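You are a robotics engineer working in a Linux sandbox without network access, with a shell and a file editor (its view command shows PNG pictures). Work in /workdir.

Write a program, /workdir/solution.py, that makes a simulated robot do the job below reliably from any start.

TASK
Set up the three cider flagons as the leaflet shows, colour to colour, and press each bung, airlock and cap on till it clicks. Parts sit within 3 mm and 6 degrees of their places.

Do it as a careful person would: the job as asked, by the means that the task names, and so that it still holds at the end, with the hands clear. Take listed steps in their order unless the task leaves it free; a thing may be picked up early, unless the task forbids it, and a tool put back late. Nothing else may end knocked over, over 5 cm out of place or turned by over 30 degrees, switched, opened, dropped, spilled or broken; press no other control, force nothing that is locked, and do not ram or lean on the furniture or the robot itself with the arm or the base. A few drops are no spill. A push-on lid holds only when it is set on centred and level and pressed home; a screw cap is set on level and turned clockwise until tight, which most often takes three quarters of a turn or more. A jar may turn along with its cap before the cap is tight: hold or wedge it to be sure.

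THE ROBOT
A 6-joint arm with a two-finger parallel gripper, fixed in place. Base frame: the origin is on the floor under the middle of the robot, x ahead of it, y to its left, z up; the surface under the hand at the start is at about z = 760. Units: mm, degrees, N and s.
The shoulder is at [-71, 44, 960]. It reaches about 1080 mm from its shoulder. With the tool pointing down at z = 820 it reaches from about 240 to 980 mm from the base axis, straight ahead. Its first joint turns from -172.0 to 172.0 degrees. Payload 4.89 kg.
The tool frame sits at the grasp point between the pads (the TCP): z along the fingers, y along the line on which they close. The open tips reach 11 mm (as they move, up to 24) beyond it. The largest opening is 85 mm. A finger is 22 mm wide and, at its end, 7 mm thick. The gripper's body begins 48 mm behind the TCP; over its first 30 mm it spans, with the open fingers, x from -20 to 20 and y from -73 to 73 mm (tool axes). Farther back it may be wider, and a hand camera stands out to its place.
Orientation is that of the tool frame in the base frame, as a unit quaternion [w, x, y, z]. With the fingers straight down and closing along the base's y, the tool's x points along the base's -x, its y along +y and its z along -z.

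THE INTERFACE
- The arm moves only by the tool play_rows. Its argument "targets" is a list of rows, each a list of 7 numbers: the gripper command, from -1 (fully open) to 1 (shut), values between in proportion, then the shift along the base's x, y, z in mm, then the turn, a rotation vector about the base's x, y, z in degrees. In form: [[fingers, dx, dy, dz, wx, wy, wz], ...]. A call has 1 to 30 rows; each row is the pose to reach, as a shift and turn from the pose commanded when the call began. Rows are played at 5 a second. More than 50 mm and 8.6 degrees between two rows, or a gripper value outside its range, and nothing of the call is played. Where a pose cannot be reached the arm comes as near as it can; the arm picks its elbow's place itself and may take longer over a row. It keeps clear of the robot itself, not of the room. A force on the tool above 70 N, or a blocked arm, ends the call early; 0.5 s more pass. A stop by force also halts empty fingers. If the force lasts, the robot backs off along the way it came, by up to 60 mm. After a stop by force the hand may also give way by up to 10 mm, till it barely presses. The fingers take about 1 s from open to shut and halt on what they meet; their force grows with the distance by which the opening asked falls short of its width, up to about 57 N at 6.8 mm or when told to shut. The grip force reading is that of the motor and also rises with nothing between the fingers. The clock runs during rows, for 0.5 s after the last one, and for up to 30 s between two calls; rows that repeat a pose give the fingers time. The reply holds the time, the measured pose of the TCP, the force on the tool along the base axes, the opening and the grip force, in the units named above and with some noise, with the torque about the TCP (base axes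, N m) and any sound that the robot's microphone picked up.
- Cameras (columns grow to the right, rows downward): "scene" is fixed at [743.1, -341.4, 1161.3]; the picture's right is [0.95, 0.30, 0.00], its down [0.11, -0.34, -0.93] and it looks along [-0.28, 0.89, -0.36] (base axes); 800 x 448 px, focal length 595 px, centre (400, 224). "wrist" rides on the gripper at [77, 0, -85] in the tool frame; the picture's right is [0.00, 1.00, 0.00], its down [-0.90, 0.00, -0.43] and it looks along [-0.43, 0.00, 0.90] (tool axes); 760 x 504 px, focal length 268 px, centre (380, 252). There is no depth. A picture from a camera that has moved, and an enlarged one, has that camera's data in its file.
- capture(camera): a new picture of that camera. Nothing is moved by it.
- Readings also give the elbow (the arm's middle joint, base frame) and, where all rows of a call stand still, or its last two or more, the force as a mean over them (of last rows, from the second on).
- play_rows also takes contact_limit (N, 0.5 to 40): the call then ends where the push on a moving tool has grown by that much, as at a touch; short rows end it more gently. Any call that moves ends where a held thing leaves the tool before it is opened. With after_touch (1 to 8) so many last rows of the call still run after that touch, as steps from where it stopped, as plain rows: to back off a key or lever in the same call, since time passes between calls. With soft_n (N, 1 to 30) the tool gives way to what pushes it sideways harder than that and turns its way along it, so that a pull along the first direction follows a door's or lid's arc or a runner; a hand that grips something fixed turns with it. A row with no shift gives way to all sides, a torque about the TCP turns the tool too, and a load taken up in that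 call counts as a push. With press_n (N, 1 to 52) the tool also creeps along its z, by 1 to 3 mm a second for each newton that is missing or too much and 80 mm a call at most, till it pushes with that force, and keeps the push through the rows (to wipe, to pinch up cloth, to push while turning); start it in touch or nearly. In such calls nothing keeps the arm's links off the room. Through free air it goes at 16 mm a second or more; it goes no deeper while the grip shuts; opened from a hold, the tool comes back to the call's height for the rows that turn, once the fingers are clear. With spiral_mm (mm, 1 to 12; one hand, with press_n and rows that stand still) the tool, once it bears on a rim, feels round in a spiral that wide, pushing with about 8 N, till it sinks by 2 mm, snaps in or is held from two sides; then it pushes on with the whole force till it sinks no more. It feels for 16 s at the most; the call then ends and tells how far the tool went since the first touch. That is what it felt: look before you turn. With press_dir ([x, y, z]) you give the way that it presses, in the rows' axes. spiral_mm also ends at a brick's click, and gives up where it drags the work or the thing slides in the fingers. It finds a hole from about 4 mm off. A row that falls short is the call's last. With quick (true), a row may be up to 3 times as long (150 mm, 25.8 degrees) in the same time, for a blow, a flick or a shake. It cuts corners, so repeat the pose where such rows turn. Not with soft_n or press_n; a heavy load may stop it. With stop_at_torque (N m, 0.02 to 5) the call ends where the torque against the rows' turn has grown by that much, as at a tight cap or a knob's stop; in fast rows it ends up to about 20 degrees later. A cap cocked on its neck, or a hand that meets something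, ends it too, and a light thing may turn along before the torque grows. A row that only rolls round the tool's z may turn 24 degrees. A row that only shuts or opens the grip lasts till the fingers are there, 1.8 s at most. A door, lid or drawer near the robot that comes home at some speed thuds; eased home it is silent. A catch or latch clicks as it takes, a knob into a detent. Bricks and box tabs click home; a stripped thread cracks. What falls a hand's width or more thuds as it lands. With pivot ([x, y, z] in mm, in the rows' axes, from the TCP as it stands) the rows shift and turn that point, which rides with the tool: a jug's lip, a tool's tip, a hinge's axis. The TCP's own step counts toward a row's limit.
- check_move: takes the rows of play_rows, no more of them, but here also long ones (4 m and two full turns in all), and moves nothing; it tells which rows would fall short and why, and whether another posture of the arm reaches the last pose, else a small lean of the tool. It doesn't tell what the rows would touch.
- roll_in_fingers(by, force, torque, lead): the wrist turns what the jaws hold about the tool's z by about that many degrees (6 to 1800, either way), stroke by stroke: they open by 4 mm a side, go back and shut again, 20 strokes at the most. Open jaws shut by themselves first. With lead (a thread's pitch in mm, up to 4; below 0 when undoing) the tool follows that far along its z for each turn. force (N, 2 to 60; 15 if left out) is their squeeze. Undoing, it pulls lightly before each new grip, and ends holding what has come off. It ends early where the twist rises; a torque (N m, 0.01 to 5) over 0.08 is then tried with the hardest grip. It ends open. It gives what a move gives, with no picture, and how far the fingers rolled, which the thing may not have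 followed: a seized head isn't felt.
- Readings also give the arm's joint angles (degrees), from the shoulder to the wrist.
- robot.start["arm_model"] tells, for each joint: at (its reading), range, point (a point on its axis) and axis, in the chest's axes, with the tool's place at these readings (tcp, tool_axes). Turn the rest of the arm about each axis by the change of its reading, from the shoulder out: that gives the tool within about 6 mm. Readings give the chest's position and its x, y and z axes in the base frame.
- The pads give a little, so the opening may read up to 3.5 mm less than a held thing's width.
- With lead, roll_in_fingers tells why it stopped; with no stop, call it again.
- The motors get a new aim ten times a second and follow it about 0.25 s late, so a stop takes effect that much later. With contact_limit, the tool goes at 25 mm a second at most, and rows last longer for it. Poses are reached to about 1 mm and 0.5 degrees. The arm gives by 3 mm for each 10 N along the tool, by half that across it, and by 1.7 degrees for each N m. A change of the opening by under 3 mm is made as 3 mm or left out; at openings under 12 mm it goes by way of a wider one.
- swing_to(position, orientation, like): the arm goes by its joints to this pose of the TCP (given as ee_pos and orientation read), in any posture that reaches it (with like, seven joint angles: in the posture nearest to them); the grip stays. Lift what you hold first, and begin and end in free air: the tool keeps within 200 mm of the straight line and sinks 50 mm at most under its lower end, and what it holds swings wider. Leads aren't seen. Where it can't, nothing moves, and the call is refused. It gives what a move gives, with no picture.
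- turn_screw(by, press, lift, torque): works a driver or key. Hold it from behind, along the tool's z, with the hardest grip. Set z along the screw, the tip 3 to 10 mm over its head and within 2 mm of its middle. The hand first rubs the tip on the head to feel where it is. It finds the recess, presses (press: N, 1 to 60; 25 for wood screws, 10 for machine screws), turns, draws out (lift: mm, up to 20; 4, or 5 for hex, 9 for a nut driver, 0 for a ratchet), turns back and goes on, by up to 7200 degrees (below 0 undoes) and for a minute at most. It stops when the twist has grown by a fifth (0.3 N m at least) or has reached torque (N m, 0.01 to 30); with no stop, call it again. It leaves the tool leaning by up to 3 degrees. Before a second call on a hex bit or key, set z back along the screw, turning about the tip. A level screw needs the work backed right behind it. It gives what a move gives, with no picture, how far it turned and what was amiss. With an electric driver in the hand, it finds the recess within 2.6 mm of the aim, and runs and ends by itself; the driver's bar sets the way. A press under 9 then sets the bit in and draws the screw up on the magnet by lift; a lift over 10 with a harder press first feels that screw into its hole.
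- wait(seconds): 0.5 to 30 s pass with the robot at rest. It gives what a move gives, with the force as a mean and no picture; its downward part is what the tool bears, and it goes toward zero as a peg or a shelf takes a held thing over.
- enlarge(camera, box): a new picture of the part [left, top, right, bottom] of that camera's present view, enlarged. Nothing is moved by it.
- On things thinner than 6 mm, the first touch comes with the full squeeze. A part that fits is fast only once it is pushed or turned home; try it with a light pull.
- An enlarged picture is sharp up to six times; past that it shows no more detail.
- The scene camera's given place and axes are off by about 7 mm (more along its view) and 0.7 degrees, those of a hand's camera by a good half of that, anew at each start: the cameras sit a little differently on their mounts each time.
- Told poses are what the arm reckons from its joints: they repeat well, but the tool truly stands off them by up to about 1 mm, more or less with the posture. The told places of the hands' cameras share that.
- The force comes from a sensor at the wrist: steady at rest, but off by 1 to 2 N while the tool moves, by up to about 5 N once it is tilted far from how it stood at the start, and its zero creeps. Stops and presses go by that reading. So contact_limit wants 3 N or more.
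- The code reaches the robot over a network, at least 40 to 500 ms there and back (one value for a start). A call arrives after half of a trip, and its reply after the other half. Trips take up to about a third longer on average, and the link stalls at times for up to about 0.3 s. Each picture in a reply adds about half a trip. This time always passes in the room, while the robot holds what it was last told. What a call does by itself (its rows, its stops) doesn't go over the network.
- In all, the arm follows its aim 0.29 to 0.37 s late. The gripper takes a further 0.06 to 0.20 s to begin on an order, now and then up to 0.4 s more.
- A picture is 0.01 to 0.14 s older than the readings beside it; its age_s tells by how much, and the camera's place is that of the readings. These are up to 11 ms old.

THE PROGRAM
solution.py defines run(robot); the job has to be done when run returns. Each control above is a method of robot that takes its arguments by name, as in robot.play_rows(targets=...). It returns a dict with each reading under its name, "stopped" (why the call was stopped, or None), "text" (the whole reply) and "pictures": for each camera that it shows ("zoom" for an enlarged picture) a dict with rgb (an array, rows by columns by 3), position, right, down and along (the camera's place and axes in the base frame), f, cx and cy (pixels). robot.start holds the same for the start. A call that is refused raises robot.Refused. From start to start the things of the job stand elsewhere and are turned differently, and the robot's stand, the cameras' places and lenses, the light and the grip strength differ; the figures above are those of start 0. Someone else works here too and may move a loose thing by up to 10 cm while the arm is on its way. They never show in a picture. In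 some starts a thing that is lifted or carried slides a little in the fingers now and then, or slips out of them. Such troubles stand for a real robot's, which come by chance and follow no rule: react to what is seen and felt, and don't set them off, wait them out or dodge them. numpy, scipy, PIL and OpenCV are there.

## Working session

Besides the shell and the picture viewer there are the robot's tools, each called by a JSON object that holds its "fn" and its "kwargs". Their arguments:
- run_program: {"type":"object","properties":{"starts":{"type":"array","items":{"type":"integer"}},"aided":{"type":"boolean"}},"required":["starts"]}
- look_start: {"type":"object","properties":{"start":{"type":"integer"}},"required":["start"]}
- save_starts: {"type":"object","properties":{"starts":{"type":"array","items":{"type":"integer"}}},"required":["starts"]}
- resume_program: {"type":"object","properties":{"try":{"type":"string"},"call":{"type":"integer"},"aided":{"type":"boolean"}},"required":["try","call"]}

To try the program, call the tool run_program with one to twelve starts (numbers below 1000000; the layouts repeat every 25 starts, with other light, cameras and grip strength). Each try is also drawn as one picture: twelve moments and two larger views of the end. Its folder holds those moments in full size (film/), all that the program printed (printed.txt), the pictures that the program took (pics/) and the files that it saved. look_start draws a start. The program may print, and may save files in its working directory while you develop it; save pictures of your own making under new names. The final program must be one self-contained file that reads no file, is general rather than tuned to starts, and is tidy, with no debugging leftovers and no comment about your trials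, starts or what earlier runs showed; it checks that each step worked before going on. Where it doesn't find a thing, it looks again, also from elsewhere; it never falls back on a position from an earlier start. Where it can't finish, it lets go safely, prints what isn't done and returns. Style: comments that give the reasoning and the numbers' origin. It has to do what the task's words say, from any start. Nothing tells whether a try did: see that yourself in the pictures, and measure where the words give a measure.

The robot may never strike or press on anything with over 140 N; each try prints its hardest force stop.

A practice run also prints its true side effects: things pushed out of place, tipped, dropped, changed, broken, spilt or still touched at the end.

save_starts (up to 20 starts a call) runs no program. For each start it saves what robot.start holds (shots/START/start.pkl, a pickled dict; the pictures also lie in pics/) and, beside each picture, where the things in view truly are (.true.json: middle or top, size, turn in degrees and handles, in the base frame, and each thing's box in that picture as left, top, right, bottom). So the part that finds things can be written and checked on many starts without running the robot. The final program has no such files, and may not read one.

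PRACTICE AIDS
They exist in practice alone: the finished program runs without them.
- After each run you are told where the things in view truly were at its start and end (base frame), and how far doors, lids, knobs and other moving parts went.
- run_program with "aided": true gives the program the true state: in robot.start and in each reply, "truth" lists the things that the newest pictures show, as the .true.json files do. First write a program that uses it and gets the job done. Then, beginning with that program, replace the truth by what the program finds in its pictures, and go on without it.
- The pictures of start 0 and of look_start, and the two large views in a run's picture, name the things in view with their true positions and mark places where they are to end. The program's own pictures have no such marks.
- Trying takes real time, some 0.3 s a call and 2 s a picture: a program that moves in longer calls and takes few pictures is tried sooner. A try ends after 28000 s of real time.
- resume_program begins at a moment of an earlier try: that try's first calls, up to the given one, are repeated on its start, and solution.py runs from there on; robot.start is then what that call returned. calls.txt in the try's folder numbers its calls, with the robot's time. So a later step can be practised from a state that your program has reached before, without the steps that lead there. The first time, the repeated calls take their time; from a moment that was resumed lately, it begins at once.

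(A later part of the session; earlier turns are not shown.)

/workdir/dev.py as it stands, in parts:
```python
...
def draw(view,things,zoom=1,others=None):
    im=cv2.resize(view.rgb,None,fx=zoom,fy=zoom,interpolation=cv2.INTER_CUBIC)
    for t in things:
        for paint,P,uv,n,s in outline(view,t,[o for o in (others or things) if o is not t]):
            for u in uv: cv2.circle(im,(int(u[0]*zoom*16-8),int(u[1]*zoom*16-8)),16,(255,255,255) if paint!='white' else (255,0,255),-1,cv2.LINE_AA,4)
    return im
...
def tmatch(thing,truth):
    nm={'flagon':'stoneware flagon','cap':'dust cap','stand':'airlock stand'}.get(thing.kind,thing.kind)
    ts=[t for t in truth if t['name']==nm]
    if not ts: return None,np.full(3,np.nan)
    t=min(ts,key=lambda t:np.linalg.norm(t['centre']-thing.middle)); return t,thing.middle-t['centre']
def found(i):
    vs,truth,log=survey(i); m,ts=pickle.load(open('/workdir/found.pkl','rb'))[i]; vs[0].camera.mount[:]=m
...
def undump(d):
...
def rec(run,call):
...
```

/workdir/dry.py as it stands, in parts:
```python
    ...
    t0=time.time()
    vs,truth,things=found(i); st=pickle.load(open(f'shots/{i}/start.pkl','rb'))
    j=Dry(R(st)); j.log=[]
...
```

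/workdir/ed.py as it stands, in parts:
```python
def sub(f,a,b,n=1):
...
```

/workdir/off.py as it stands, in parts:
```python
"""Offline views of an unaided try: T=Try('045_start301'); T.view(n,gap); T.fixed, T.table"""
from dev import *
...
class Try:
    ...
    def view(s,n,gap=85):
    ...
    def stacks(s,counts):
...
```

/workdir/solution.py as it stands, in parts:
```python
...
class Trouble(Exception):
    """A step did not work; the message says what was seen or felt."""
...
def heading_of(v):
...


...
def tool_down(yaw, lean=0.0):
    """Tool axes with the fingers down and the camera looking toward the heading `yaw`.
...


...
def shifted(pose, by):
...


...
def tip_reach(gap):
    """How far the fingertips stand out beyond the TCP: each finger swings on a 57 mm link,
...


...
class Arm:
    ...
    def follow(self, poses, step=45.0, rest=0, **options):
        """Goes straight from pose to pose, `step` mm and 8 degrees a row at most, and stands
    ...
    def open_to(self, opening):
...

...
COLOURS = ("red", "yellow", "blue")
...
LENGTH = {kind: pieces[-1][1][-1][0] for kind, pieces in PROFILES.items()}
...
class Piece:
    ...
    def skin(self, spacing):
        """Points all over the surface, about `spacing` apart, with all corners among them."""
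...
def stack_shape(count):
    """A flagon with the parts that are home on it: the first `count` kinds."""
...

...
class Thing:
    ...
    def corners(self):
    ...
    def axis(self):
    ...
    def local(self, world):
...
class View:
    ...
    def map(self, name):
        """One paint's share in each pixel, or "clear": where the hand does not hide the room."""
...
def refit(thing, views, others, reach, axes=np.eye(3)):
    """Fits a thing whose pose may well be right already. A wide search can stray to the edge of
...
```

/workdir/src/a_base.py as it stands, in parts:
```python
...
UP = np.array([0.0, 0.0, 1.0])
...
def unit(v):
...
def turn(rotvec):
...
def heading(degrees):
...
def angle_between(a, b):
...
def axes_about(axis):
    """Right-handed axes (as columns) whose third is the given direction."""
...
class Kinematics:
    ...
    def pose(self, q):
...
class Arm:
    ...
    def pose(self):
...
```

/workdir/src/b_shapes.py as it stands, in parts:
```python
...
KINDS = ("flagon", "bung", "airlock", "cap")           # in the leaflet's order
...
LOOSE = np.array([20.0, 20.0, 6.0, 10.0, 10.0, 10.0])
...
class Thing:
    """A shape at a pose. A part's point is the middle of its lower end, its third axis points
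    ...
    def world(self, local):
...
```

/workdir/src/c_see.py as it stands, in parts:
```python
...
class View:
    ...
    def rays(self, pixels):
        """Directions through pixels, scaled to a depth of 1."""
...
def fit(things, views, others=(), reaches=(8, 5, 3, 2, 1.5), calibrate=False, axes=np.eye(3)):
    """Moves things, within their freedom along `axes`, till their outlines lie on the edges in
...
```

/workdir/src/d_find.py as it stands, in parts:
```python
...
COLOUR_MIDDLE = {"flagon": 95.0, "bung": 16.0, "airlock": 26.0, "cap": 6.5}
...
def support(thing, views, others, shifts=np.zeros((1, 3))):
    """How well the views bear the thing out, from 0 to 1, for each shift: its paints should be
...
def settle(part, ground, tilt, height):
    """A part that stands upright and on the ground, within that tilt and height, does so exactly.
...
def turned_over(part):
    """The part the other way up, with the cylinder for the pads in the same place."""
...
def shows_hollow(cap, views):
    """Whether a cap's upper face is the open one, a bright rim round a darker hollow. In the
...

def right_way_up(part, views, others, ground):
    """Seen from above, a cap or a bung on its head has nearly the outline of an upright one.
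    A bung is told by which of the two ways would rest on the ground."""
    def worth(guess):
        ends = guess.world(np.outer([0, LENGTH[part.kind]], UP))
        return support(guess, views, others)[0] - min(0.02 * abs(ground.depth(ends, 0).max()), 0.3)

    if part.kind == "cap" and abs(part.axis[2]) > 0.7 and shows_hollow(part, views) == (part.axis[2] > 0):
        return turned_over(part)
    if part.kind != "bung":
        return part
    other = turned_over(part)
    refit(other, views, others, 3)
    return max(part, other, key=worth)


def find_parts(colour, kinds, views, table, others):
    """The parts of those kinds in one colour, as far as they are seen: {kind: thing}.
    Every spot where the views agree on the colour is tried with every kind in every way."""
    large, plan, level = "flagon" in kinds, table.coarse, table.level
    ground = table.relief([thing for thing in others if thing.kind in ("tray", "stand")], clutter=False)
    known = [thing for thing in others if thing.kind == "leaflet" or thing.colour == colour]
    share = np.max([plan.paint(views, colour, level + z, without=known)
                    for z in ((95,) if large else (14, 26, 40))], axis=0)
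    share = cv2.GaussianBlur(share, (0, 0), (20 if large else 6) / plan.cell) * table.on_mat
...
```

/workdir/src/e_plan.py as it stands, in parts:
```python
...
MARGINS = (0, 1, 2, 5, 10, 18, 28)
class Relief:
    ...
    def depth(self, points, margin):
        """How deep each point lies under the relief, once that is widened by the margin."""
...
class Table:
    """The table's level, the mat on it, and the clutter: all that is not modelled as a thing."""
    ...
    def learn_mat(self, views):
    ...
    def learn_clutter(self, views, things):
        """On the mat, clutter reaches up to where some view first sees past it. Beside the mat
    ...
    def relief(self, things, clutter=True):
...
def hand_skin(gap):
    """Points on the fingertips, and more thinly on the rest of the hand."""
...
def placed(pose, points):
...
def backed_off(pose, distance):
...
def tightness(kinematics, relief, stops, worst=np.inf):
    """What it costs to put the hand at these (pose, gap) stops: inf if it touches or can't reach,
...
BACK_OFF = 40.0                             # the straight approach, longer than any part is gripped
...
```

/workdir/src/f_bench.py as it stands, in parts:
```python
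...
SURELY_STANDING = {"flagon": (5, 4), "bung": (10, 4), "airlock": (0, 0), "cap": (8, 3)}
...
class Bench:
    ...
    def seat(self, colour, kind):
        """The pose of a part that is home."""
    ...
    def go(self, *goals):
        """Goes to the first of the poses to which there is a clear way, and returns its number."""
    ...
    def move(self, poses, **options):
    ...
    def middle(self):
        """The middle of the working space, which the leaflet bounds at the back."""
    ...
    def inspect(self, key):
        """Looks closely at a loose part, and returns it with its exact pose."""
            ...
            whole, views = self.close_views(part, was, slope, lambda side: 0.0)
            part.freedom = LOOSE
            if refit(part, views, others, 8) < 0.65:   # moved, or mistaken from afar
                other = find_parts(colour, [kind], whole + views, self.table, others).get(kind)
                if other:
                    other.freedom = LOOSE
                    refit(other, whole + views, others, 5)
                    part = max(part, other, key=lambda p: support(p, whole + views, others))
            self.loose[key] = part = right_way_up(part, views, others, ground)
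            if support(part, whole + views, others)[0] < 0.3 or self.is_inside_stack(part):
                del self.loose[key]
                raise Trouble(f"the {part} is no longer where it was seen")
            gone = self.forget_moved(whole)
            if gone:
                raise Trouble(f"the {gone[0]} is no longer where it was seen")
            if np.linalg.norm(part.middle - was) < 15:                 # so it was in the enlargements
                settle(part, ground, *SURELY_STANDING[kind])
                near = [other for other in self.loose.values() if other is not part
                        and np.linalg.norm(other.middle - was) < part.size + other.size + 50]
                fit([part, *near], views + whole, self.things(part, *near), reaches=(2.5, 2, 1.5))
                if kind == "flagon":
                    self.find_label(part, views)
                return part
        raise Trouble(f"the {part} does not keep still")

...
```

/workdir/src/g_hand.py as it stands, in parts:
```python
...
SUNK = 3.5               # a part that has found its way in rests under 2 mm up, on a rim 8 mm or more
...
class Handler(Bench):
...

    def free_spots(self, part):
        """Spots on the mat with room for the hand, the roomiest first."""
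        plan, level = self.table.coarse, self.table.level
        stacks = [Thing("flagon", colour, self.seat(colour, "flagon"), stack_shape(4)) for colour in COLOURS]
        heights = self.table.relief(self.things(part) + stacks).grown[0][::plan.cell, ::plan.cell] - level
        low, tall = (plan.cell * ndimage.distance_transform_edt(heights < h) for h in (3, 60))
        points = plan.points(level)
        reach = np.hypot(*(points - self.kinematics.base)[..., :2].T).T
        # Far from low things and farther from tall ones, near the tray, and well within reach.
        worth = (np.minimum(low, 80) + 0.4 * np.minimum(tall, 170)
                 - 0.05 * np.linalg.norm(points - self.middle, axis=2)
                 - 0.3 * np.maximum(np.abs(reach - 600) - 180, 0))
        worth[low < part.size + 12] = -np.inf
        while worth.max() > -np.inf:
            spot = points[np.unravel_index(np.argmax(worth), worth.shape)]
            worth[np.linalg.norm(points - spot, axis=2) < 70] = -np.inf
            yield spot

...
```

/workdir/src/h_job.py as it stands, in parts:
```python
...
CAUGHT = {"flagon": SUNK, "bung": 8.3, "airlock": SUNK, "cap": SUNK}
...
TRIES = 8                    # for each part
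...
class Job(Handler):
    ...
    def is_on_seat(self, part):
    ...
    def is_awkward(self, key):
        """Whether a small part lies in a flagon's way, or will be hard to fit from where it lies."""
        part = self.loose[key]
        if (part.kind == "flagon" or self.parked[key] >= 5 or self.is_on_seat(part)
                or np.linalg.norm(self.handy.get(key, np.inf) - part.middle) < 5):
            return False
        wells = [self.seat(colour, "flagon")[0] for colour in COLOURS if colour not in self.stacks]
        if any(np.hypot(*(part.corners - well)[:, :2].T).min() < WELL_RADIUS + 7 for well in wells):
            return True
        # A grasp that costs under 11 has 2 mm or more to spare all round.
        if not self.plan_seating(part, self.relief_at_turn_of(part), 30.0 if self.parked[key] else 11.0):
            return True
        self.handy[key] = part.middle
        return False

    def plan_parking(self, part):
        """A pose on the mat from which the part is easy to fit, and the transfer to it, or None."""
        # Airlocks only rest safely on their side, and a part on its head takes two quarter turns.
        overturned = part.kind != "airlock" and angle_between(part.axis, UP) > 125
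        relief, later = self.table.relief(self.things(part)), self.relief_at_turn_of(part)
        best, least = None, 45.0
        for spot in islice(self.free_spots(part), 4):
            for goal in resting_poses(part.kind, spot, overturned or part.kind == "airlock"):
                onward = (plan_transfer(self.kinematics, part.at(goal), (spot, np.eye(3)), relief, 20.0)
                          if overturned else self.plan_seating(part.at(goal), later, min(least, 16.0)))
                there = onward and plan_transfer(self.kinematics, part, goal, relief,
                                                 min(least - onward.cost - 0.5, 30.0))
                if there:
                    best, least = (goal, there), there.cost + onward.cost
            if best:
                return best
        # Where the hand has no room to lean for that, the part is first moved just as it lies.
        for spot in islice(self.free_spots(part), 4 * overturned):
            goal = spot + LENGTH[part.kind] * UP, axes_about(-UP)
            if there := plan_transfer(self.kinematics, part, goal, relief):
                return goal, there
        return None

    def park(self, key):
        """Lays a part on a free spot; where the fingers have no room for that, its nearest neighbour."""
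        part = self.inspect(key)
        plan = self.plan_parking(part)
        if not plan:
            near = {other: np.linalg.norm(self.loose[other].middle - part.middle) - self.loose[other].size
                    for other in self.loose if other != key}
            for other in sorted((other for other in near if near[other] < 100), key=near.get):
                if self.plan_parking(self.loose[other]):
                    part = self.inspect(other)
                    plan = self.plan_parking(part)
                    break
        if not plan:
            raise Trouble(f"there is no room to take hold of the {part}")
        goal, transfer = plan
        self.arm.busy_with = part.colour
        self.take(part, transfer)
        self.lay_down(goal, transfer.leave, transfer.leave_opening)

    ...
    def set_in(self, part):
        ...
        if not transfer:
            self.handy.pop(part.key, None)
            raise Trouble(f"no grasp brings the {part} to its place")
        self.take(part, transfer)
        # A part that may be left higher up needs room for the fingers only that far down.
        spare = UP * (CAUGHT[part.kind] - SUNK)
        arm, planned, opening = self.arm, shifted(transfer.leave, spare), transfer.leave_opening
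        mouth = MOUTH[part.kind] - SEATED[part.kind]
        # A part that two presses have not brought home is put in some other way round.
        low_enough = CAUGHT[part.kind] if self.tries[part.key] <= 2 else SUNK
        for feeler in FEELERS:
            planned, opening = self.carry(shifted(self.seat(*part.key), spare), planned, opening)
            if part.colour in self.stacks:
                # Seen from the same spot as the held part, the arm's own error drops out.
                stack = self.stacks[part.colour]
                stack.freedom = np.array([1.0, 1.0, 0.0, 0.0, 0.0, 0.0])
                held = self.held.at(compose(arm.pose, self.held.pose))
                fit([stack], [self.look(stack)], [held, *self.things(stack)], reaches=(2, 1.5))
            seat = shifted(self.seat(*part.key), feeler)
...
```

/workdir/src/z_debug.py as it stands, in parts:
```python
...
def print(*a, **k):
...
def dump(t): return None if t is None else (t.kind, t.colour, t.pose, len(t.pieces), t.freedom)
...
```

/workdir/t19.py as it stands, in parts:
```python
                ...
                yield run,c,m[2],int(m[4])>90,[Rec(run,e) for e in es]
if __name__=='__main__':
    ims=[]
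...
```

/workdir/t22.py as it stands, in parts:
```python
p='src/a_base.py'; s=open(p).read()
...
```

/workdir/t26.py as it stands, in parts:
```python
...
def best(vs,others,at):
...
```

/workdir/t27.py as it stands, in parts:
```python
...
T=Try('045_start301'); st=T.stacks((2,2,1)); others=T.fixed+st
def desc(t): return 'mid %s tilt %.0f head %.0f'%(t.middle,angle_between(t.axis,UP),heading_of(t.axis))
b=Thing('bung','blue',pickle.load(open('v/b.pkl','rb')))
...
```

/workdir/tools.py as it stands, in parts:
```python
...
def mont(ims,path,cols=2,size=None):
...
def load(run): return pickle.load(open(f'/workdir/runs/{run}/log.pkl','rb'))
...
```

View /workdir/v/a.png

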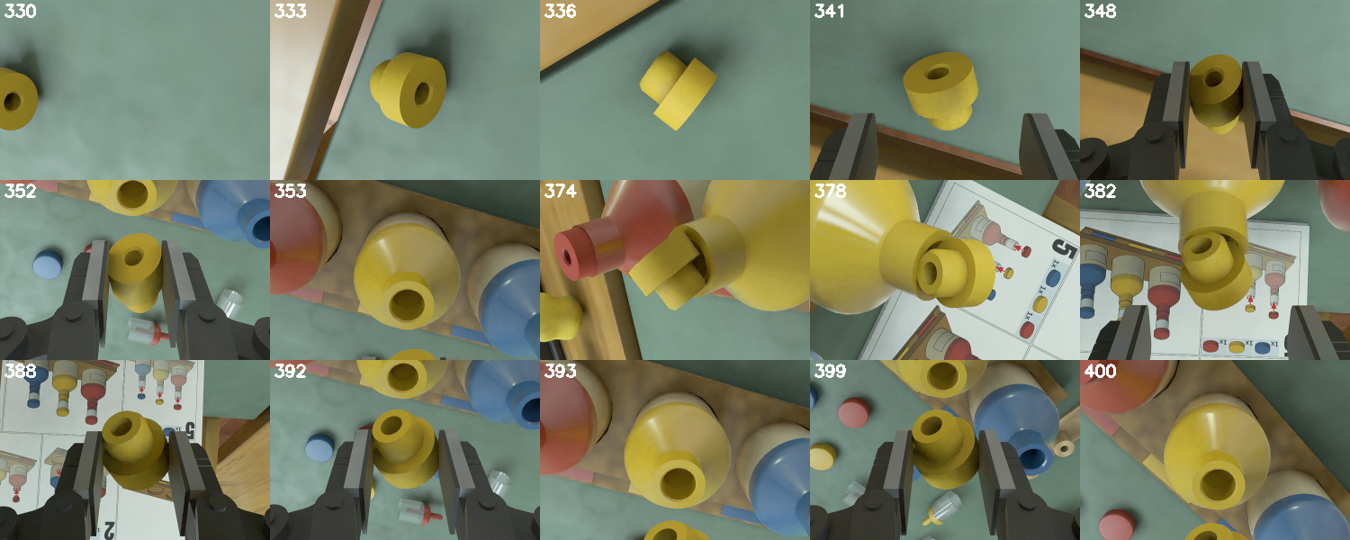

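```bash
cd /workdir
cat > t28.py <<'E'
# collects close-view pairs of small parts, with the truth, into v/pairs.pkl
from off import *
out=[]
for d in sorted(glob.glob('runs/0[23]*/log.pkl')):
    run=d.split('/')[1]
    if run<'027' or not os.path.exists(f'runs/{run}/say.txt'): continue
    try: L=load(run)
    except Exception as e: print(run,e); continue
    for i in range(len(L)-3):
        q=L[i:i+4]
        if [e['zoom'] for e in q]==[False,True,False,True] and q[1]['about'][0]!='flagon' and q[1]['about'][:2]==q[3]['about'][:2] and not q[1]['held'] and q[3]['truth']:
            a=undump(q[1]['about']); t,e=tmatch(a,q[3]['truth'])
            if t and np.linalg.norm(e)<15: out.append((run,q[1]['call'],q[3]['call'],a.kind,t['tilt'],t['centre'][2]))
pickle.dump(out,open('v/pairs.pkl','wb'))
print(len(out),Counter((o[3],round(o[4]/15)*15,o[5]>850) for o in out))
E
time python t28.py
```

```text
537 Counter({('cap', 0, False): 179, ('airlock', 90, False): 155, ('bung', 0, False): 137, ('cap', 180, False): 31, ('cap', 90, False): 10, ('bung', 180, True): 6, ('airlock', 0, False): 5, ('airlock', 75, False): 5, ('airlock', 105, False): 3, ('airlock', 0, True): 3, ('bung', 180, False): 2, ('bung', 0, True): 1})
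real	0m1.178s
user	0m1.133s
sys	0m0.088s
```

```bash
cd /workdir && cat > t29.py <<'E'
from off import *
ALL=[UP,-UP]+[turn(s*heading(a))@UP for s in (33,66,90,120,150) for a in range(0,360,45)]
def cands(part,views,others,ground):
    out=[]; pivot=part.world(UP*COLOUR_MIDDLE[part.kind])
    for g in [part.at(part.pose)]+[part.at((pivot-COLOUR_MIDDLE[part.kind]*ax,axes_about(ax))) for ax in ALL]:
        g.freedom=LOOSE; m=fit([g],views,others,(8,5,3,2,1.5))[0]
        out.append((m,support(g,views,others)[0],min(.02*abs(ground.depth(g.corners,0).max()),.3),g))
    return out
def rep(name,o):
    o=sorted(o,key=lambda c:-(c[0]+c[1]-c[2])); b=o[0]
    r=[c for c in o if angle_between(c[3].axis,b[3].axis)>15][0]
    n=sum(angle_between(c[3].axis,b[3].axis)<5 for c in o)
    f=lambda c:'m%.2f s%.2f g%.2f tilt %3.0f'%(*c[:3],angle_between(c[3].axis,UP))
    print(name,f(b),'x%d'%n,'| next',f(r),flush=True); return b[3]
if __name__=='__main__':
  P=pickle.load(open('v/pairs.pkl','rb'))
  if sys.argv[1]=='log':
    B=[p for p in P if p[3]=='bung']; sel=[p for p in B if p[4]>5 or p[5]>850]+[p for p in B if p[4]<5 and p[5]<850][::7]
    for run,c1,c2,k,tilt,z in sel:
        a,b=rec(run,c1),rec(run,c2); b.view.camera=a.view.camera; fixed=[t for t in a.things if t.kind not in KINDS]
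        rep('%s %d true %d z%d:'%(run,c1,tilt,z),cands(a.about,[a.view,b.view],a.others,Table(fixed[0]).relief(fixed,clutter=False)))
  else:
    ims=[]
    for run,col,cnt,pairs in (('045_start301','blue',(2,2,1),((472,475),(494,497),(500,503),(525,528),(536,539),(551,554))),('045_start323','yellow',(2,1,1),((333,336),(374,378),(537,541),(544,549),(569,573),(643,646)))):
        T=Try(run); others=T.fixed+T.stacks(cnt); ground=T.table.relief(T.fixed,clutter=False)
        for ns in pairs:
            vs=[T.view(n,49) for n in ns]; A=B=0
            for v in vs: d=unit(v.rays(v.size/2)); M=np.eye(3)-np.outer(d,d); A=A+M; B=B+M@v.pose[0]
            at=np.linalg.solve(A,B); t0=time.time()
            g=rep('%s %s'%(run[-3:],ns),cands(Thing('bung',col,(at-13*UP,np.eye(3))),vs,others,ground))
            ims+=[draw(v,[g],1,others)[100:404,230:530] for v in vs]
    print(time.time()-t0); mont(ims,'v/a.png',6,.8)
E
(python t29.py log > v/o1.txt 2>&1 & python t29.py x > v/o2.txt 2>&1; wait); cat v/o1.txt v/o2.txt
```

```text
028_start12 329 true 180 z753: m0.97 s0.88 g0.00 tilt 179 x8 | next m0.84 s0.82 g0.26 tilt   2
028_start12 373 true 180 z753: m0.97 s0.88 g0.00 tilt 179 x7 | next m0.87 s0.86 g0.26 tilt   3
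028_start12 403 true 180 z894: m0.95 s0.84 g0.30 tilt 178 x9 | next m0.62 s0.72 g0.30 tilt  58
028_start12 407 true 180 z894: m0.95 s0.84 g0.30 tilt 178 x9 | next m0.68 s0.64 g0.30 tilt  80
028_start12 416 true 180 z894: m0.82 s0.73 g0.30 tilt 178 x9 | next m0.56 s0.71 g0.30 tilt  58
028_start12 427 true 180 z894: m0.95 s0.84 g0.30 tilt 178 x9 | next m0.63 s0.67 g0.30 tilt 119
028_start12 431 true 180 z894: m0.95 s0.83 g0.30 tilt 179 x9 | next m0.63 s0.65 g0.30 tilt  33
028_start12 440 true 180 z894: m0.83 s0.73 g0.30 tilt 178 x6 | next m0.54 s0.73 g0.30 tilt 160
031_start17 318 true 0 z881: m0.93 s0.78 g0.30 tilt   1 x7 | next m0.73 s0.75 g0.30 tilt 142
027_start0 176 true 0 z753: m0.97 s0.88 g0.00 tilt   2 x6 | next m0.77 s0.85 g0.04 tilt  56
027_start3 240 true 0 z753: m0.97 s0.88 g0.00 tilt   4 x6 | next m0.84 s0.87 g0.02 tilt  14
027_start4 472 true 0 z753: m0.97 s0.88 g0.02 tilt   4 x6 | next m0.91 s0.88 g0.20 tilt 172
027_start7 188 true 0 z753: m0.96 s0.88 g0.00 tilt   3 x5 | next m0.76 s0.87 g0.00 tilt  44
027_start9 227 true 0 z753: m0.97 s0.88 g0.01 tilt   2 x8 | next m0.81 s0.88 g0.00 tilt  47
027_start9 410 true 0 z753: m0.96 s0.88 g0.01 tilt   2 x5 | next m0.75 s0.87 g0.01 tilt  42
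028_start11 332 true 0 z753: m0.97 s0.88 g0.00 tilt   3 x6 | next m0.89 s0.88 g0.22 tilt 173
028_start14 376 true 0 z753: m0.97 s0.88 g0.01 tilt   2 x7 | next m0.79 s0.88 g0.00 tilt  46
028_start16 326 true 0 z753: m0.97 s0.88 g0.00 tilt   3 x6 | next m0.90 s0.88 g0.22 tilt 172
028_start4 253 true 0 z753: m0.96 s0.88 g0.02 tilt   5 x5 | next m0.73 s0.86 g0.02 tilt  41
031_start12 368 true 0 z753: m0.97 s0.88 g0.01 tilt   2 x6 | next m0.85 s0.87 g0.03 tilt  14
031_start17 756 true 0 z753: m0.97 s0.88 g0.00 tilt   2 x6 | next m0.72 s0.87 g0.01 tilt  41
031_start19 202 true 0 z753: m0.97 s0.88 g0.01 tilt   2 x6 | next m0.75 s0.84 g0.03 tilt  54
031_start21 245 true 0 z753: m0.97 s0.88 g0.00 tilt   1 x6 | next m0.71 s0.85 g0.02 tilt  37
031_start23 375 true 0 z753: m0.97 s0.88 g0.00 tilt   2 x6 | next m0.85 s0.87 g0.03 tilt  13
034_start17 278 true 0 z753: m0.97 s0.88 g0.01 tilt   2 x6 | next m0.71 s0.86 g0.03 tilt  37
034_start24 282 true 0 z753: m0.97 s0.88 g0.01 tilt   3 x6 | next m0.75 s0.86 g0.02 tilt  40
034_start41 321 true 0 z753: m0.97 s0.88 g0.01 tilt   2 x6 | next m0.79 s0.87 g0.04 tilt  19
039_start100 354 true 0 z753: m0.97 s0.88 g0.00 tilt   3 x6 | next m0.85 s0.87 g0.03 tilt  13
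039_start139 79 true 0 z753: m0.96 s0.86 g0.01 tilt   2 x6 | next m0.85 s0.86 g0.03 tilt  14
301 (472, 475) m0.96 s0.86 g0.00 tilt   3 x5 | next m0.84 s0.86 g0.03 tilt  15
301 (494, 497) m0.97 s0.88 g0.02 tilt  66 x4 | next m0.61 s0.71 g0.11 tilt 141
301 (500, 503) m0.97 s0.88 g0.02 tilt  66 x4 | next m0.64 s0.85 g0.02 tilt 140
301 (525, 528) m0.97 s0.89 g0.02 tilt  66 x3 | next m0.60 s0.69 g0.04 tilt 155
301 (536, 539) m0.97 s0.89 g0.02 tilt  66 x3 | next m0.70 s0.73 g0.04 tilt  81
301 (551, 554) m0.97 s0.89 g0.02 tilt  90 x2 | next m0.75 s0.82 g0.05 tilt  74
323 (333, 336) m0.96 s0.89 g0.01 tilt  67 x3 | next m0.64 s0.70 g0.07 tilt 145
323 (374, 378) m0.92 s0.82 g0.30 tilt  80 x2 | next m0.75 s0.80 g0.30 tilt  70
323 (537, 541) m0.96 s0.89 g0.01 tilt  87 x4 | next m0.60 s0.64 g0.03 tilt 141
323 (544, 549) m0.95 s0.89 g0.00 tilt  86 x3 | next m0.59 s0.64 g0.04 tilt 136
323 (569, 573) m0.97 s0.88 g0.03 tilt  92 x2 | next m0.48 s0.62 g0.03 tilt  33
323 (643, 646) m0.97 s0.88 g0.00 tilt   3 x6 | next m0.86 s0.87 g0.03 tilt  14
1.560420274734497
```

View /workdir/v/a.png

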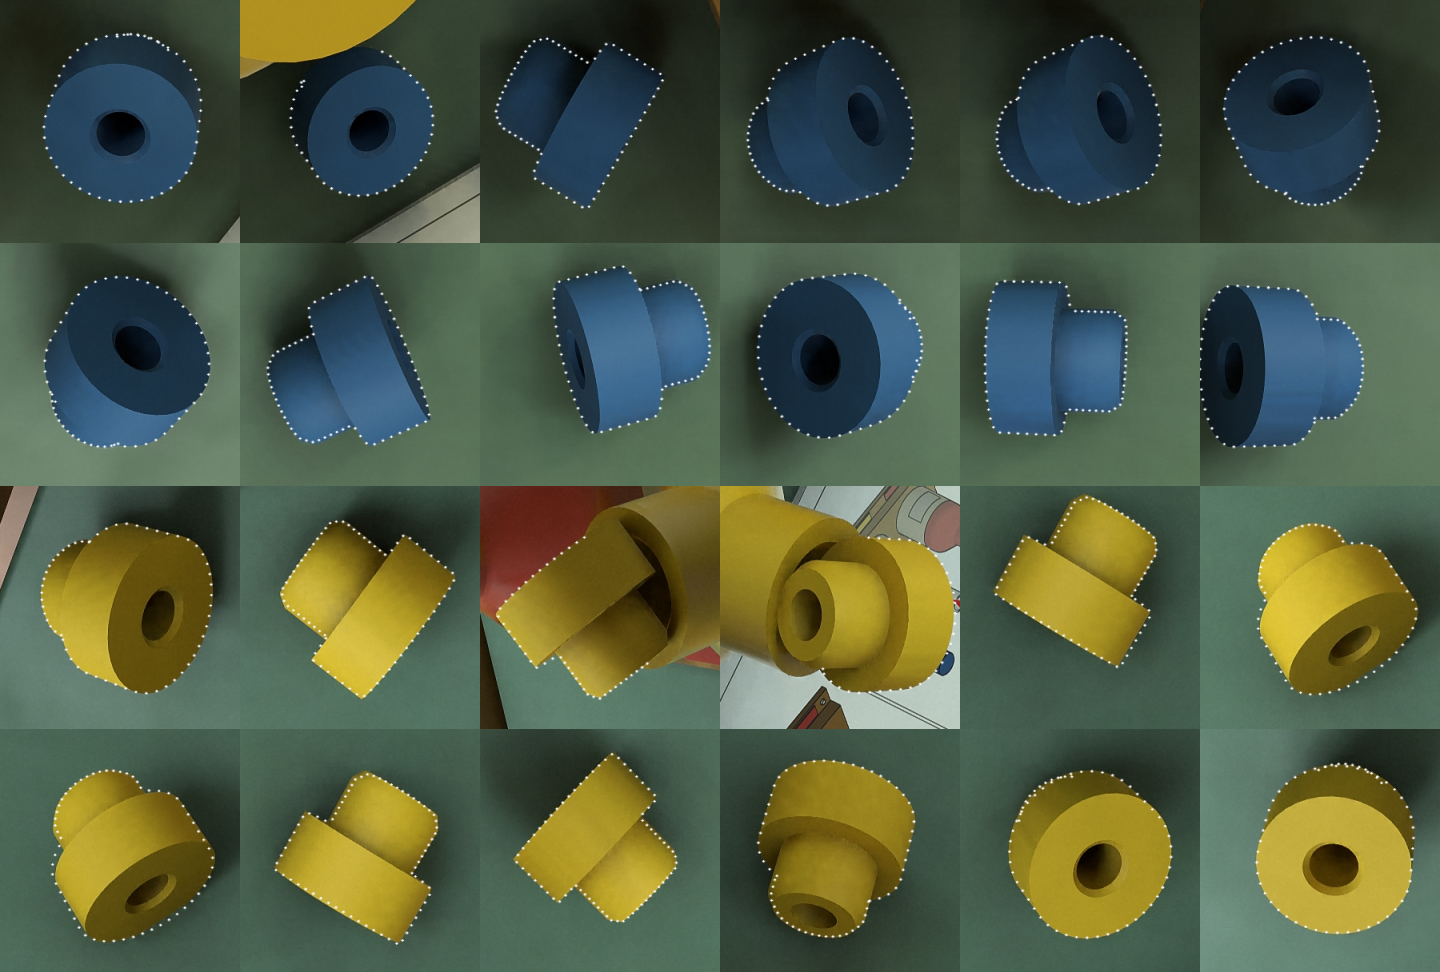

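```bash
cd /workdir && cat > t30.py <<'E'
from t29 import *
P=pickle.load(open('v/pairs.pkl','rb')); k=sys.argv[1]
B=[p for p in P if p[3]==k]; odd=lambda p:p[5]>850 or (abs(p[4]-90)>4 if k=='airlock' else 5<p[4]<175)
n=0;gaps=[];t0=time.time()
for p in [p for p in B if odd(p)]+[p for p in B if not odd(p)][::4]:
    run,c1,c2,k,tilt,z=p
    a,b=rec(run,c1),rec(run,c2); b.view.camera=a.view.camera; fixed=[t for t in a.things if t.kind not in KINDS]
    o=cands(a.about,[a.view,b.view],a.others,Table(fixed[0]).relief(fixed,clutter=False)); first=o[0]
    w=lambda c:c[0]+c[1]-c[2]; best=max(o,key=w); n+=1
    sym=lambda a,b:min(angle_between(a,b),angle_between(a,-b)) if k=='cap' else angle_between(a,b)
    nx=max([c for c in o if sym(c[3].axis,best[3].axis)>15],key=w); gaps.append(w(best)-w(nx))
    f=lambda c:'m%.2f s%.2f g%.2f tilt %3.0f'%(*c[:3],angle_between(c[3].axis,UP))
    if sym(first[3].axis,best[3].axis)>5 or gaps[-1]<.15 or p[5]>850: print(run,c1,k,'true',tilt,z,'| was',f(first),'| best',f(best),'| next',f(nx),flush=True)
print(k,n,np.percentile(gaps,[0,5,50]),(time.time()-t0)/n)
E
(python t30.py cap > v/o1.txt 2>&1 & python t30.py airlock > v/o2.txt 2>&1; wait); cat v/o1.txt v/o2.txt
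```

```text
030_start19 99 cap true 0 746.0 | was m0.96 s0.86 g0.01 tilt   1 | best m0.96 s0.86 g0.00 tilt 179 | next m0.91 s0.85 g0.09 tilt  18
030_start22 84 cap true 180 746.0 | was m0.96 s0.86 g0.02 tilt   0 | best m0.96 s0.86 g0.00 tilt 180 | next m0.86 s0.86 g0.05 tilt  15
030_start3 86 cap true 180 746.0 | was m0.96 s0.84 g0.01 tilt   0 | best m0.96 s0.85 g0.01 tilt   1 | next m0.91 s0.85 g0.09 tilt  15
030_start3 217 cap true 180 746.0 | was m0.93 s0.84 g0.02 tilt   1 | best m0.95 s0.84 g0.00 tilt 177 | next m0.89 s0.84 g0.10 tilt 164
031_start18 602 cap true 0 746.0 | was m0.96 s0.85 g0.00 tilt   1 | best m0.96 s0.86 g0.01 tilt   3 | next m0.93 s0.86 g0.10 tilt  15
cap 63 [0.12 0.15 0.22] 1.2610520408267067
034_start22 555 airlock true 0 907.0 | was m0.67 s0.45 g0.30 tilt   1 | best m0.68 s0.46 g0.30 tilt   4 | next m0.53 s0.45 g0.30 tilt  18
034_start24 595 airlock true 0 907.0 | was m0.64 s0.47 g0.30 tilt   2 | best m0.69 s0.46 g0.30 tilt   0 | next m0.49 s0.46 g0.30 tilt  20
034_start8 536 airlock true 0 907.0 | was m0.63 s0.39 g0.30 tilt   1 | best m0.63 s0.39 g0.30 tilt   1 | next m0.48 s0.36 g0.30 tilt  22
airlock 56 [0.16 0.33 0.96] 2.83531882081713
```

```bash
cd /workdir
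for f in runs/03*/trace.txt runs/028*/trace.txt; do if grep -q "passed its limit" $f; then echo "== $f"; grep -B5 -A2 "passed its limit" $f | cut -c1-230; fi; done | head -70
```

```text
== runs/031_start18/trace.txt
407 t896.1 n3 d [ 0.   0.  -2.5] at [692.1 450.4 922.2] miss [-0.1  0.   7.5] F [-1.2 -0.6 12.8] T [-0.14, 0.22, 0.03] gap 0.0/51  
408 t897.6 n3 d [ 0.   0.  -2.5] at [692.1 450.4 922.2] miss [-0.1  0.  10. ] F [-1.8 -0.9 18.7] T [-0.18, 0.29, 0.03] gap 0.0/51  
409 t899.1 n3 d [ 0.   0.  -2.5] at [692.1 450.4 922. ] miss [-0.1  0.  12.3] F [-2.5 -0.6 23.6] T [-0.2, 0.33, 0.02] gap 0.0/51  
410 t900.5 n3 d [ 0.   0.  -2.5] at [692.2 450.2 922. ] miss [ 0.  -0.2 14.8] F [-3.4  0.4 27. ] T [-0.13, 0.34, 0.02] gap 0.0/51  
411 t902.0 n3 d [ 0.   0.  -2.5] at [692.1 450.4 921.6] miss [-0.1  0.  16.9] F [-4.  -1.5 31. ] T [-0.22, 0.31, 0.02] gap 0.0/51  
412 t903.5 n3 d [ 0.   0.  -2.5] at [692.6 450.4 917.5] miss [ 0.4  0.  15.3] F [-0.1  0.9  1.2] T [-0.22, 0.14, 0.01] gap 0.0/50  stopped in row 3: the force on the tool passed its limit at  heard: snap
413 t905.2 n4 d [-0.1 -0.6 12.7] at [692.6 450.2 929.5] miss [ 0.1  0.4 -0.7] F [0.5 0.2 0.2] T [-0.08, 0.11, -0.01] gap 0.0/49  
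414 t907.7 n12 d [  0.    0.  -22.5] at [692.5 450.5 917.4] miss [-0.   0.7  9.7] F [0.8 0.6 1.2] T [-0.1, 0.11, 0.01] gap 0.0/48 4.0 stopped in row 9: the force on the tool changed by as much a
== runs/031_start23/trace.txt
337 t846.1 n3 d [ 0.   0.  -2.5] at [807.3 -12.9 923.9] miss [-0.1  0.   5. ] F [-1.8  1.2 10.5] T [-0.08, 0.03, -0.01] gap 0.0/47  
338 t847.7 n3 d [ 0.   0.  -2.5] at [807.4 -12.9 923.9] miss [0.  0.  7.5] F [-2.3  0.9 13.7] T [-0.02, 0.08, -0.02] gap 0.0/46  
339 t849.4 n3 d [ 0.   0.  -2.5] at [807.4 -12.9 923.4] miss [0.  0.  9.5] F [-3.3  1.  18.9] T [-0.02, 0.12, -0.02] gap 0.0/47  
340 t851.1 n3 d [ 0.   0.  -2.5] at [807.1 -13.  922.3] miss [-0.3 -0.1 10.9] F [-4.2  1.2 22.4] T [-0.03, 0.08, -0.02] gap 0.0/47  
341 t852.8 n3 d [ 0.   0.  -2.5] at [807.3 -12.7 921.6] miss [-0.1  0.2 12.7] F [-4.2  1.3 25. ] T [-0.05, 0.16, -0.01] gap 0.0/47  
342 t854.4 n3 d [ 0.   0.  -2.5] at [807.5 -12.9 917.4] miss [ 0.1  0.  11. ] F [-1.5  0.2  3.1] T [0.06, -0.04, 0.02] gap 0.0/40  stopped in row 3: the force on the tool passed its limit at  heard: snap
343 t856.3 n4 d [-0.  -0.1 14.5] at [807.4 -13.  931.3] miss [-0.1 -0.  -0.6] F [-0.2 -0.2  0.9] T [0.02, 0.0, -0.01] gap 0.0/40  
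344 t859.2 n12 d [  0.    0.  -23.4] at [807.6 -13.3 917.3] miss [ 0.1 -0.3  8.8] F [ 0.  -0.1  1.3] T [0.01, -0.06, 0.0] gap 0.0/40 4.0 stopped in row 10: the force on the tool changed by as much 
== runs/034_start17/trace.txt
503 t1051.7 n3 d [ 0.   0.  -2.5] at [ 503.9 -472.2  923.1] miss [0.  0.  9.9] F [-2.   4.2 21. ] T [0.13, 0.09, 0.03] gap 0.0/42  
504 t1053.0 n3 d [ 0.   0.  -2.5] at [ 504.  -472.2  922.8] miss [ 0.1  0.  12.1] F [-2.5  4.7 24.8] T [0.18, 0.08, 0.05] gap 0.0/43  
505 t1054.2 n3 d [ 0.   0.  -2.5] at [ 504.4 -472.2  922.4] miss [ 0.5  0.  14.2] F [-3.1  5.6 29.2] T [0.2, 0.12, 0.06] gap 0.0/42  
506 t1055.5 n3 d [ 0.   0.  -2.5] at [ 504.4 -472.2  921.9] miss [ 0.5  0.  16.2] F [-3.8  6.4 33.7] T [0.25, 0.13, 0.05] gap 0.0/43  
507 t1056.7 n3 d [ 0.   0.  -2.5] at [ 504.  -472.2  921.4] miss [ 0.1  0.  18.2] F [-4.4  7.4 37.6] T [0.25, 0.13, 0.05] gap 0.0/43  
508 t1057.7 n3 d [ 0.   0.  -2.5] at [ 504.3 -472.7  917.7] miss [ 0.4 -0.5 17. ] F [-0.7  0.5  2.7] T [0.04, 0.03, 0.02] gap 0.0/43  stopped in row 2: the force on the tool passed its limit at  heard: snap
509 t1059.1 n4 d [ 0.5  0.8 13.5] at [ 505.3 -472.   930.8] miss [ 0.5 -0.1 -0.4] F [-0.3  0.2 -0.5] T [-0.04, -0.07, -0.01] gap 0.0/43  
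510 t1061.5 n12 d [  0.    0.  -22.7] at [ 505.5 -472.3  917.8] miss [ 0.7 -0.4  9.3] F [-0.1  0.3  0.4] T [-0.05, -0.05, 0.03] gap 0.0/42 4.0 stopped in row 9: the force on the tool changed by as much a
== runs/034_start22/trace.txt
208 t529.7 n3 d [ 0.   0.  -2.5] at [577.3 639.1 923.4] miss [0. 0. 5.] F [-1.4 -0.7  8.8] T [-0.09, -0.02, 0.04] gap 0.0/45  
209 t531.2 n3 d [ 0.   0.  -2.5] at [577.3 639.  923.4] miss [ 0.  -0.1  7.5] F [-2.  -1.4 12.7] T [-0.08, -0.02, 0.06] gap 0.0/45  
210 t532.8 n3 d [ 0.   0.  -2.5] at [577.3 639.  923.4] miss [ 0.  -0.1 10. ] F [-2.2 -1.6 18.1] T [-0.16, 0.06, 0.07] gap 0.0/45  
211 t534.5 n3 d [ 0.   0.  -2.5] at [577.3 638.8 923. ] miss [ 0.  -0.3 12.1] F [-2.6 -2.4 20.8] T [-0.14, 0.09, 0.07] gap 0.0/46  
212 t536.1 n3 d [ 0.   0.  -2.5] at [577.3 638.7 921.9] miss [ 0.  -0.4 13.5] F [-3.  -2.4 23.4] T [-0.15, 0.09, 0.07] gap 0.0/46  
213 t537.8 n3 d [ 0.   0.  -2.5] at [577.6 638.7 917.8] miss [ 0.3 -0.4 11.9] F [-1.4 -0.8  2.7] T [-0.07, -0.06, 0.03] gap 0.0/46  stopped in row 3: the force on the tool passed its limit at  heard: snap
214 t539.6 n4 d [-0.6 -0.2 13.6] at [577.5 638.9 930.6] miss [ 0.5  0.4 -0.8] F [-0.5  0.1 -0.1] T [-0.07, -0.06, 0.01] gap 0.0/45  
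215 t541.0 n2 d [-0.4 -0.3  0.6] at [576.7 638.8 931.5] miss [ 0.1  0.5 -0.5] F [-0.5  0.4 -0.2] T [-0.06, -0.06, 0.0] gap 0.0/45  
== runs/028_start10/trace.txt
353 t740.7 n3 d [ 0.   0.  -2.5] at [687.2 527.3 924.7] miss [-0.2 -0.2  7.4] F [-1.2 -1.3 13.4] T [0.05, 0.17, 0.04] gap 0.0/36  
354 t742.0 n3 d [ 0.   0.  -2.5] at [687.1 527.4 924.7] miss [-0.3 -0.1  9.9] F [-1.8 -1.5 18.7] T [0.01, 0.19, 0.04] gap 0.0/35  
355 t743.3 n3 d [ 0.   0.  -2.5] at [687.2 527.2 924.5] miss [-0.2 -0.3 12.2] F [-2.5  0.  22.2] T [0.07, 0.22, 0.05] gap 0.0/36  
356 t744.7 n3 d [ 0.   0.  -2.5] at [687.2 527.4 923.4] miss [-0.2 -0.1 13.6] F [-2.6  0.1 24.7] T [0.03, 0.21, 0.05] gap 0.0/36  
357 t746.0 n3 d [ 0.   0.  -2.5] at [687.3 527.4 921.9] miss [-0.1 -0.1 14.6] F [-3.1  0.4 28. ] T [-0.05, 0.22, 0.07] gap 0.0/36  
358 t747.1 n3 d [ 0.   0.  -2.5] at [687.4 527.4 918.2] miss [ 0.  -0.1 13.4] F [0.4 0.  2.7] T [-0.01, 0.04, 0.0] gap 0.0/35  stopped in row 3: the force on the tool passed its limit at  heard: snap
359 t748.7 n4 d [-0.1 -0.6 14.6] at [687.  527.4 931.9] miss [-0.3  0.6 -0.9] F [0.9 0.1 0.3] T [0.01, 0.12, 0.02] gap 0.0/32  
360 t749.8 n2 d [ 0.2 -0.4  0.6] at [687.7 526.4 933.1] miss [ 0.1 -0.  -0.3] F [0.3 0.3 0.4] T [-0.01, 0.06, -0.01] gap 0.0/33  
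```

```bash
cd /workdir && cp -r src old/src_v2 && python - <<'E'
from ed import sub
s=open('src/d_find.py').read()
a=s.index('def right_way_up'); b=s.index('def find_parts')
sub('d_find.py',s[a:b],'''# Directions all round, so close together that a fit gets from one of them to any other.
SLANTS = [UP, -UP] + [turn(tilt * heading(side)) @ UP
                      for tilt in (33, 66, 90, 120, 150) for side in range(0, 360, 45)]


def right_way_up(part, views, others, ground):
    """A small part keeps much of its outline when it falls over, so a fit can stick at a wrong slant.
    It is tried from all slants; one at which it would float or be sunk in counts for less."""
    def worth(guess):
        matched = refit(guess, views, others, 8) + support(guess, views, others)[0]
        afloat = abs(ground.depth(guess.corners, 0).max())
        return matched - min(0.02 * afloat, 0.3) + 0.05 * (guess is part)

    height = COLOUR_MIDDLE[part.kind]
    guesses = [part.at((part.world(height * UP) - height * axis, axes_about(axis))) for axis in SLANTS]
    best = max([part, *guesses], key=worth)
    # A cap's outline is the same either way up.
    if best.kind == "cap" and abs(best.axis[2]) > 0.7 and shows_hollow(best, views) == (best.axis[2] > 0):
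        return turned_over(best)
    return best


''')
sub('f_bench.py','''            self.loose[key] = part = right_way_up(part, views, others, ground)
            if support(''','''            self.loose[key] = part
            if support(''')
sub('f_bench.py','''                settle(part, ground, *SURELY_STANDING[kind])
''','''                if kind != "flagon":
                    self.loose[key] = part = right_way_up(part, views, others, ground)
                settle(part, ground, *SURELY_STANDING[kind])
''')
open('src/e_plan.py','a').write('''

def plan_shove(kinematics, part, relief, own):
    """How the shut fingertips best push a part to where it has more room: the tool's pose behind it
    and the stroke, or None. `own` is the relief of the part alone."""
    tips, body = hand_skin(0)[0], part.corners + 3 * UP
    best, least = None, np.inf
    for side, length in product(range(0, 360, 15), (40, 24)):
        way = heading(side)
        strokes = np.outer(np.linspace(0, length, 5), way)
        if relief.depth(body + strokes[1:, None], 0).max() > 0:
            continue
        cramped = 8.0 * sum(relief.depth(body + strokes[-1], margin).max() > 0 for margin in MARGINS[3:])
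        for lean, yaw in product((0, 15, -15, 30, -30), range(side, side + 360, 90)):
            axes, cost = tool_down(yaw, lean), cramped + abs(lean) / 10 + (40 - length) / 8
            for back in range(12, 64, 4) if cost < least else ():
                # The tips pass 3 mm over whatever is in their way, from just behind the part.
                tool = part.middle - back * way - tip_reach(0) * axes[:, 2], axes
                tool = shifted(tool, UP * (relief.depth(placed(tool, tips) + strokes[:, None], 2).max() + 3))
                stops = [backed_off(tool, above) for above in (0, 7, 15, 25, BACK_OFF)]
                if all(own.depth(placed(pose, tips), 2).max() < 0 for pose in stops):
                    # With under 6 mm of the part to bear on, they would ride over it.
                    if own.depth(placed(tool, tips) + strokes[2], 0).max() > 6:
                        stops += [shifted(pose, by) for by in strokes[1:] for pose in (tool, stops[-1])]
                        cost += tightness(kinematics, relief, [(pose, 0) for pose in stops])
                        if cost < least:
                            best, least = (tool, strokes[-1]), cost
                    break
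    return best
''')
sub('g_hand.py','''    def free_spots(self, part):''','''    def shove(self, part):
        """Pushes a part out of a corner with the shut fingertips."""
        relief, own = self.table.relief(self.things(part)), self.table.relief([part], clutter=False)
        plan = plan_shove(self.kinematics, part, relief, own)
        if not plan:
            raise Trouble(f"there is no room to take hold of the {part}")
        tool, stroke = plan
        self.arm.open_to(0)
        self.go(backed_off(tool, BACK_OFF))
        # It slides at well under 1 N, so a push of 5 N means that something else is in the way.
        self.arm.follow([tool, tool, shifted(tool, stroke)], step=4.0, contact_limit=5.0)
        part.pose = shifted(part.pose, (self.arm.pose[0] - tool[0]) * [1, 1, 0])
        self.move([backed_off(self.arm.aim, BACK_OFF)], step=10.0)

    def free_spots(self, part):''')
sub('h_job.py','''        """Whether a small part lies in a flagon's way, or will be hard to fit from where it lies."""
        part = self.loose[key]
        if (part.kind == "flagon" or self.parked[key] >= 5 or self.is_on_seat(part)
                or np.linalg.norm(self.handy.get(key, np.inf) - part.middle) < 5):
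            return False
''','''        """Whether a small part lies in a flagon's way, or will be hard to fit from where it lies."""
        part = self.loose[key]
        if part.kind == "flagon" or self.parked[key] >= TRIES or self.is_on_seat(part):
            return False
        # A bung that is held from the side swivels between the pads as it meets the neck.
        if part.kind == "bung" and angle_between(part.axis, UP) > 25:
            return True
        if np.linalg.norm(self.handy.get(key, np.inf) - part.middle) < 5:
            return False
''')
sub('h_job.py','''        for spot in islice(self.free_spots(part), 4 * overturned):
            goal = spot + LENGTH[part.kind] * UP, axes_about(-UP)
            if there''','''        foot = np.array([*part.middle[:2], part.corners[:, 2].min()])
        for spot in islice(self.free_spots(part), 4 * (part.kind != "airlock")):
            goal = shifted(part.pose, spot - foot)
            if there''')
sub('h_job.py','''        """Lays a part on a free spot; where the fingers have no room for that, its nearest neighbour."""
        part = self.inspect(key)
''','''        """Lays a part on a free spot. Where the fingers have no room for that, its nearest neighbour
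        is laid aside instead, or else the part is pushed clear."""
        part = self.inspect(key)
''')
sub('h_job.py','''        if not plan:
            raise Trouble(f"there is no room to take hold of the {part}")
        goal, transfer = plan''','''        if not plan:
            return self.shove(part)
        goal, transfer = plan''')
sub('h_job.py','''        part = self.inspect(key)
        if not self.is_on_seat(part) or''','''        part = self.inspect(key)
        if self.is_awkward(key):
            raise Trouble(f"the {part} has to be laid better first")
        if not self.is_on_seat(part) or''')
sub('h_job.py','''        # A part that two presses have not brought home is put in some other way round.
        low_enough = CAUGHT[part.kind] if self.tries[part.key] <= 2 else SUNK
''','''        # Where two tries have not brought a part home, the next two put it in some other way round.
        low_enough = CAUGHT[part.kind] if self.tries[part.key] % 4 in (1, 2) else SUNK
''')
E
./build.sh; cp old/final_v2.py solution.py
cat > mc.py <<'E'
"""Monte Carlo: parts dropped near the tray; is there a plan? mc.py LAYOUT N STATE"""
from off import *
def mkjob(i):
    vs,truth,things=found(i); st=pickle.load(open(f'shots/{i}/start.pkl','rb'))
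    class R: start=st
    j=Job(R); j.fixed=[t for t in things if t.kind not in KINDS]; j.table=Table(j.fixed[0]); j.table.learn_mat(vs); j.table.learn_clutter(vs,things); return j
def drop(j,rng,kind):
    rel=j.table.relief(j.things(),clutter=False); tray=j.table.tray; lv=j.table.level
    while True:
        tilt=rng.choice({'airlock':[90],'bung':[0,66,66,90,180],'cap':[0,180]}[kind]); ax=turn(tilt*heading(rng.uniform(0,360)))@UP
        p=Thing(kind,'red',(np.zeros(3),axes_about(ax))); at=tray.world([rng.uniform(-230,280),rng.uniform(-130,160),0])
        floor=rel.depth(at*[1,1,0],0)
        if floor>lv+21: continue
        p.pose=shifted(p.pose,[*(at-p.middle)[:2],floor-p.corners[:,2].min()])
        sk=lambda:p.world(np.vstack([q.skin(4.) for q in p.pieces])); S=sk()
        if rel.depth(S,0).max()>.5: continue
        d=heading(rng.uniform(0,360))
        for s in range(60):
            if rel.depth(S+d*(s+1),0).max()>.5: break
        else: continue
        p.pose=shifted(p.pose,d*s)
        if abs(rel.depth(p.middle*[1,1,0],0)-floor)<.5: return p
if __name__=='__main__':
  rng=np.random.default_rng(int(sys.argv[1])); C=Counter()
  for i in map(int,sys.argv[3:]):
    j=mkjob(i)
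    for n in range(int(sys.argv[2])):
        kind=KINDS[1+n%3]; cnt=0 if rng.random()<.3 else KINDS.index(kind); j.stacks={}; j.loose={}
        if cnt: j.stacks={c:Thing('flagon',c,j.seat(c,'flagon'),stack_shape(cnt)) for c in COLOURS}
        p=drop(j,rng,kind); j.loose={p.key:p}; at=j.table.tray.local(p.middle); ax=p.axis@j.table.tray.pose[1]; log=[]; t0=time.time(); j.parked.clear(); j.handy.clear()
        for k in range(6):
            if not j.is_awkward(p.key): log.append('ok'); break
            j.parked[p.key]+=1; pl=j.plan_parking(p)
            if pl: p.pose=pl[0]; log.append('park%.0f'%pl[1].cost); continue
            pl=plan_shove(j.kinematics,p,j.table.relief(j.things(p)),j.table.relief([p],clutter=False))
            if not pl: log.append('STUCK'); break
            p.pose=shifted(p.pose,pl[1]*.9); p.pose=shifted(p.pose,UP*j.table.relief(j.fixed,clutter=False).depth(p.corners,0).max())
            log.append('shove%.0f/%.0f'%(heading_of(pl[1]@j.table.tray.pose[1]),angle_between(pl[0][1][:,2],-UP)))
        key='STUCK' if log[-1]!='ok' else 'shove' if any('shove' in l for l in log) else 'fine'; C[kind,key]+=1
        if key!='fine': print(i,kind,'stacks',cnt,at.round(),'tilt %.0f head %.0f'%(angle_between(ax,UP),heading_of(ax)),*log,'%.0fs'%(time.time()-t0),flush=True)
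  print(sorted(C.items()))
E
(timeout 560 python mc.py 1 24 9 1 > v/o1.txt 2>&1 & timeout 560 python mc.py 2 24 23 14 > v/o2.txt 2>&1; wait); cat v/o1.txt v/o2.txt
```

```text
2263 solution.py
9 airlock stacks 2 [ 45. -45.  36.] tilt 90 head -144 STUCK 12s
9 airlock stacks 2 [244. 120.  16.] tilt 90 head -16 shove-15/15 park11 ok 15s
9 cap stacks 3 [101.  78.   6.] tilt 180 head -42 STUCK 84s
23 airlock stacks 0 [-114.   75.   16.] tilt 90 head 170 shove135/0 ok 12s
23 cap stacks 0 [-125.   15.   12.] tilt 0 head 0 STUCK 4s
23 cap stacks 0 [-22.   1.  12.] tilt 180 head -154 STUCK 80s
```

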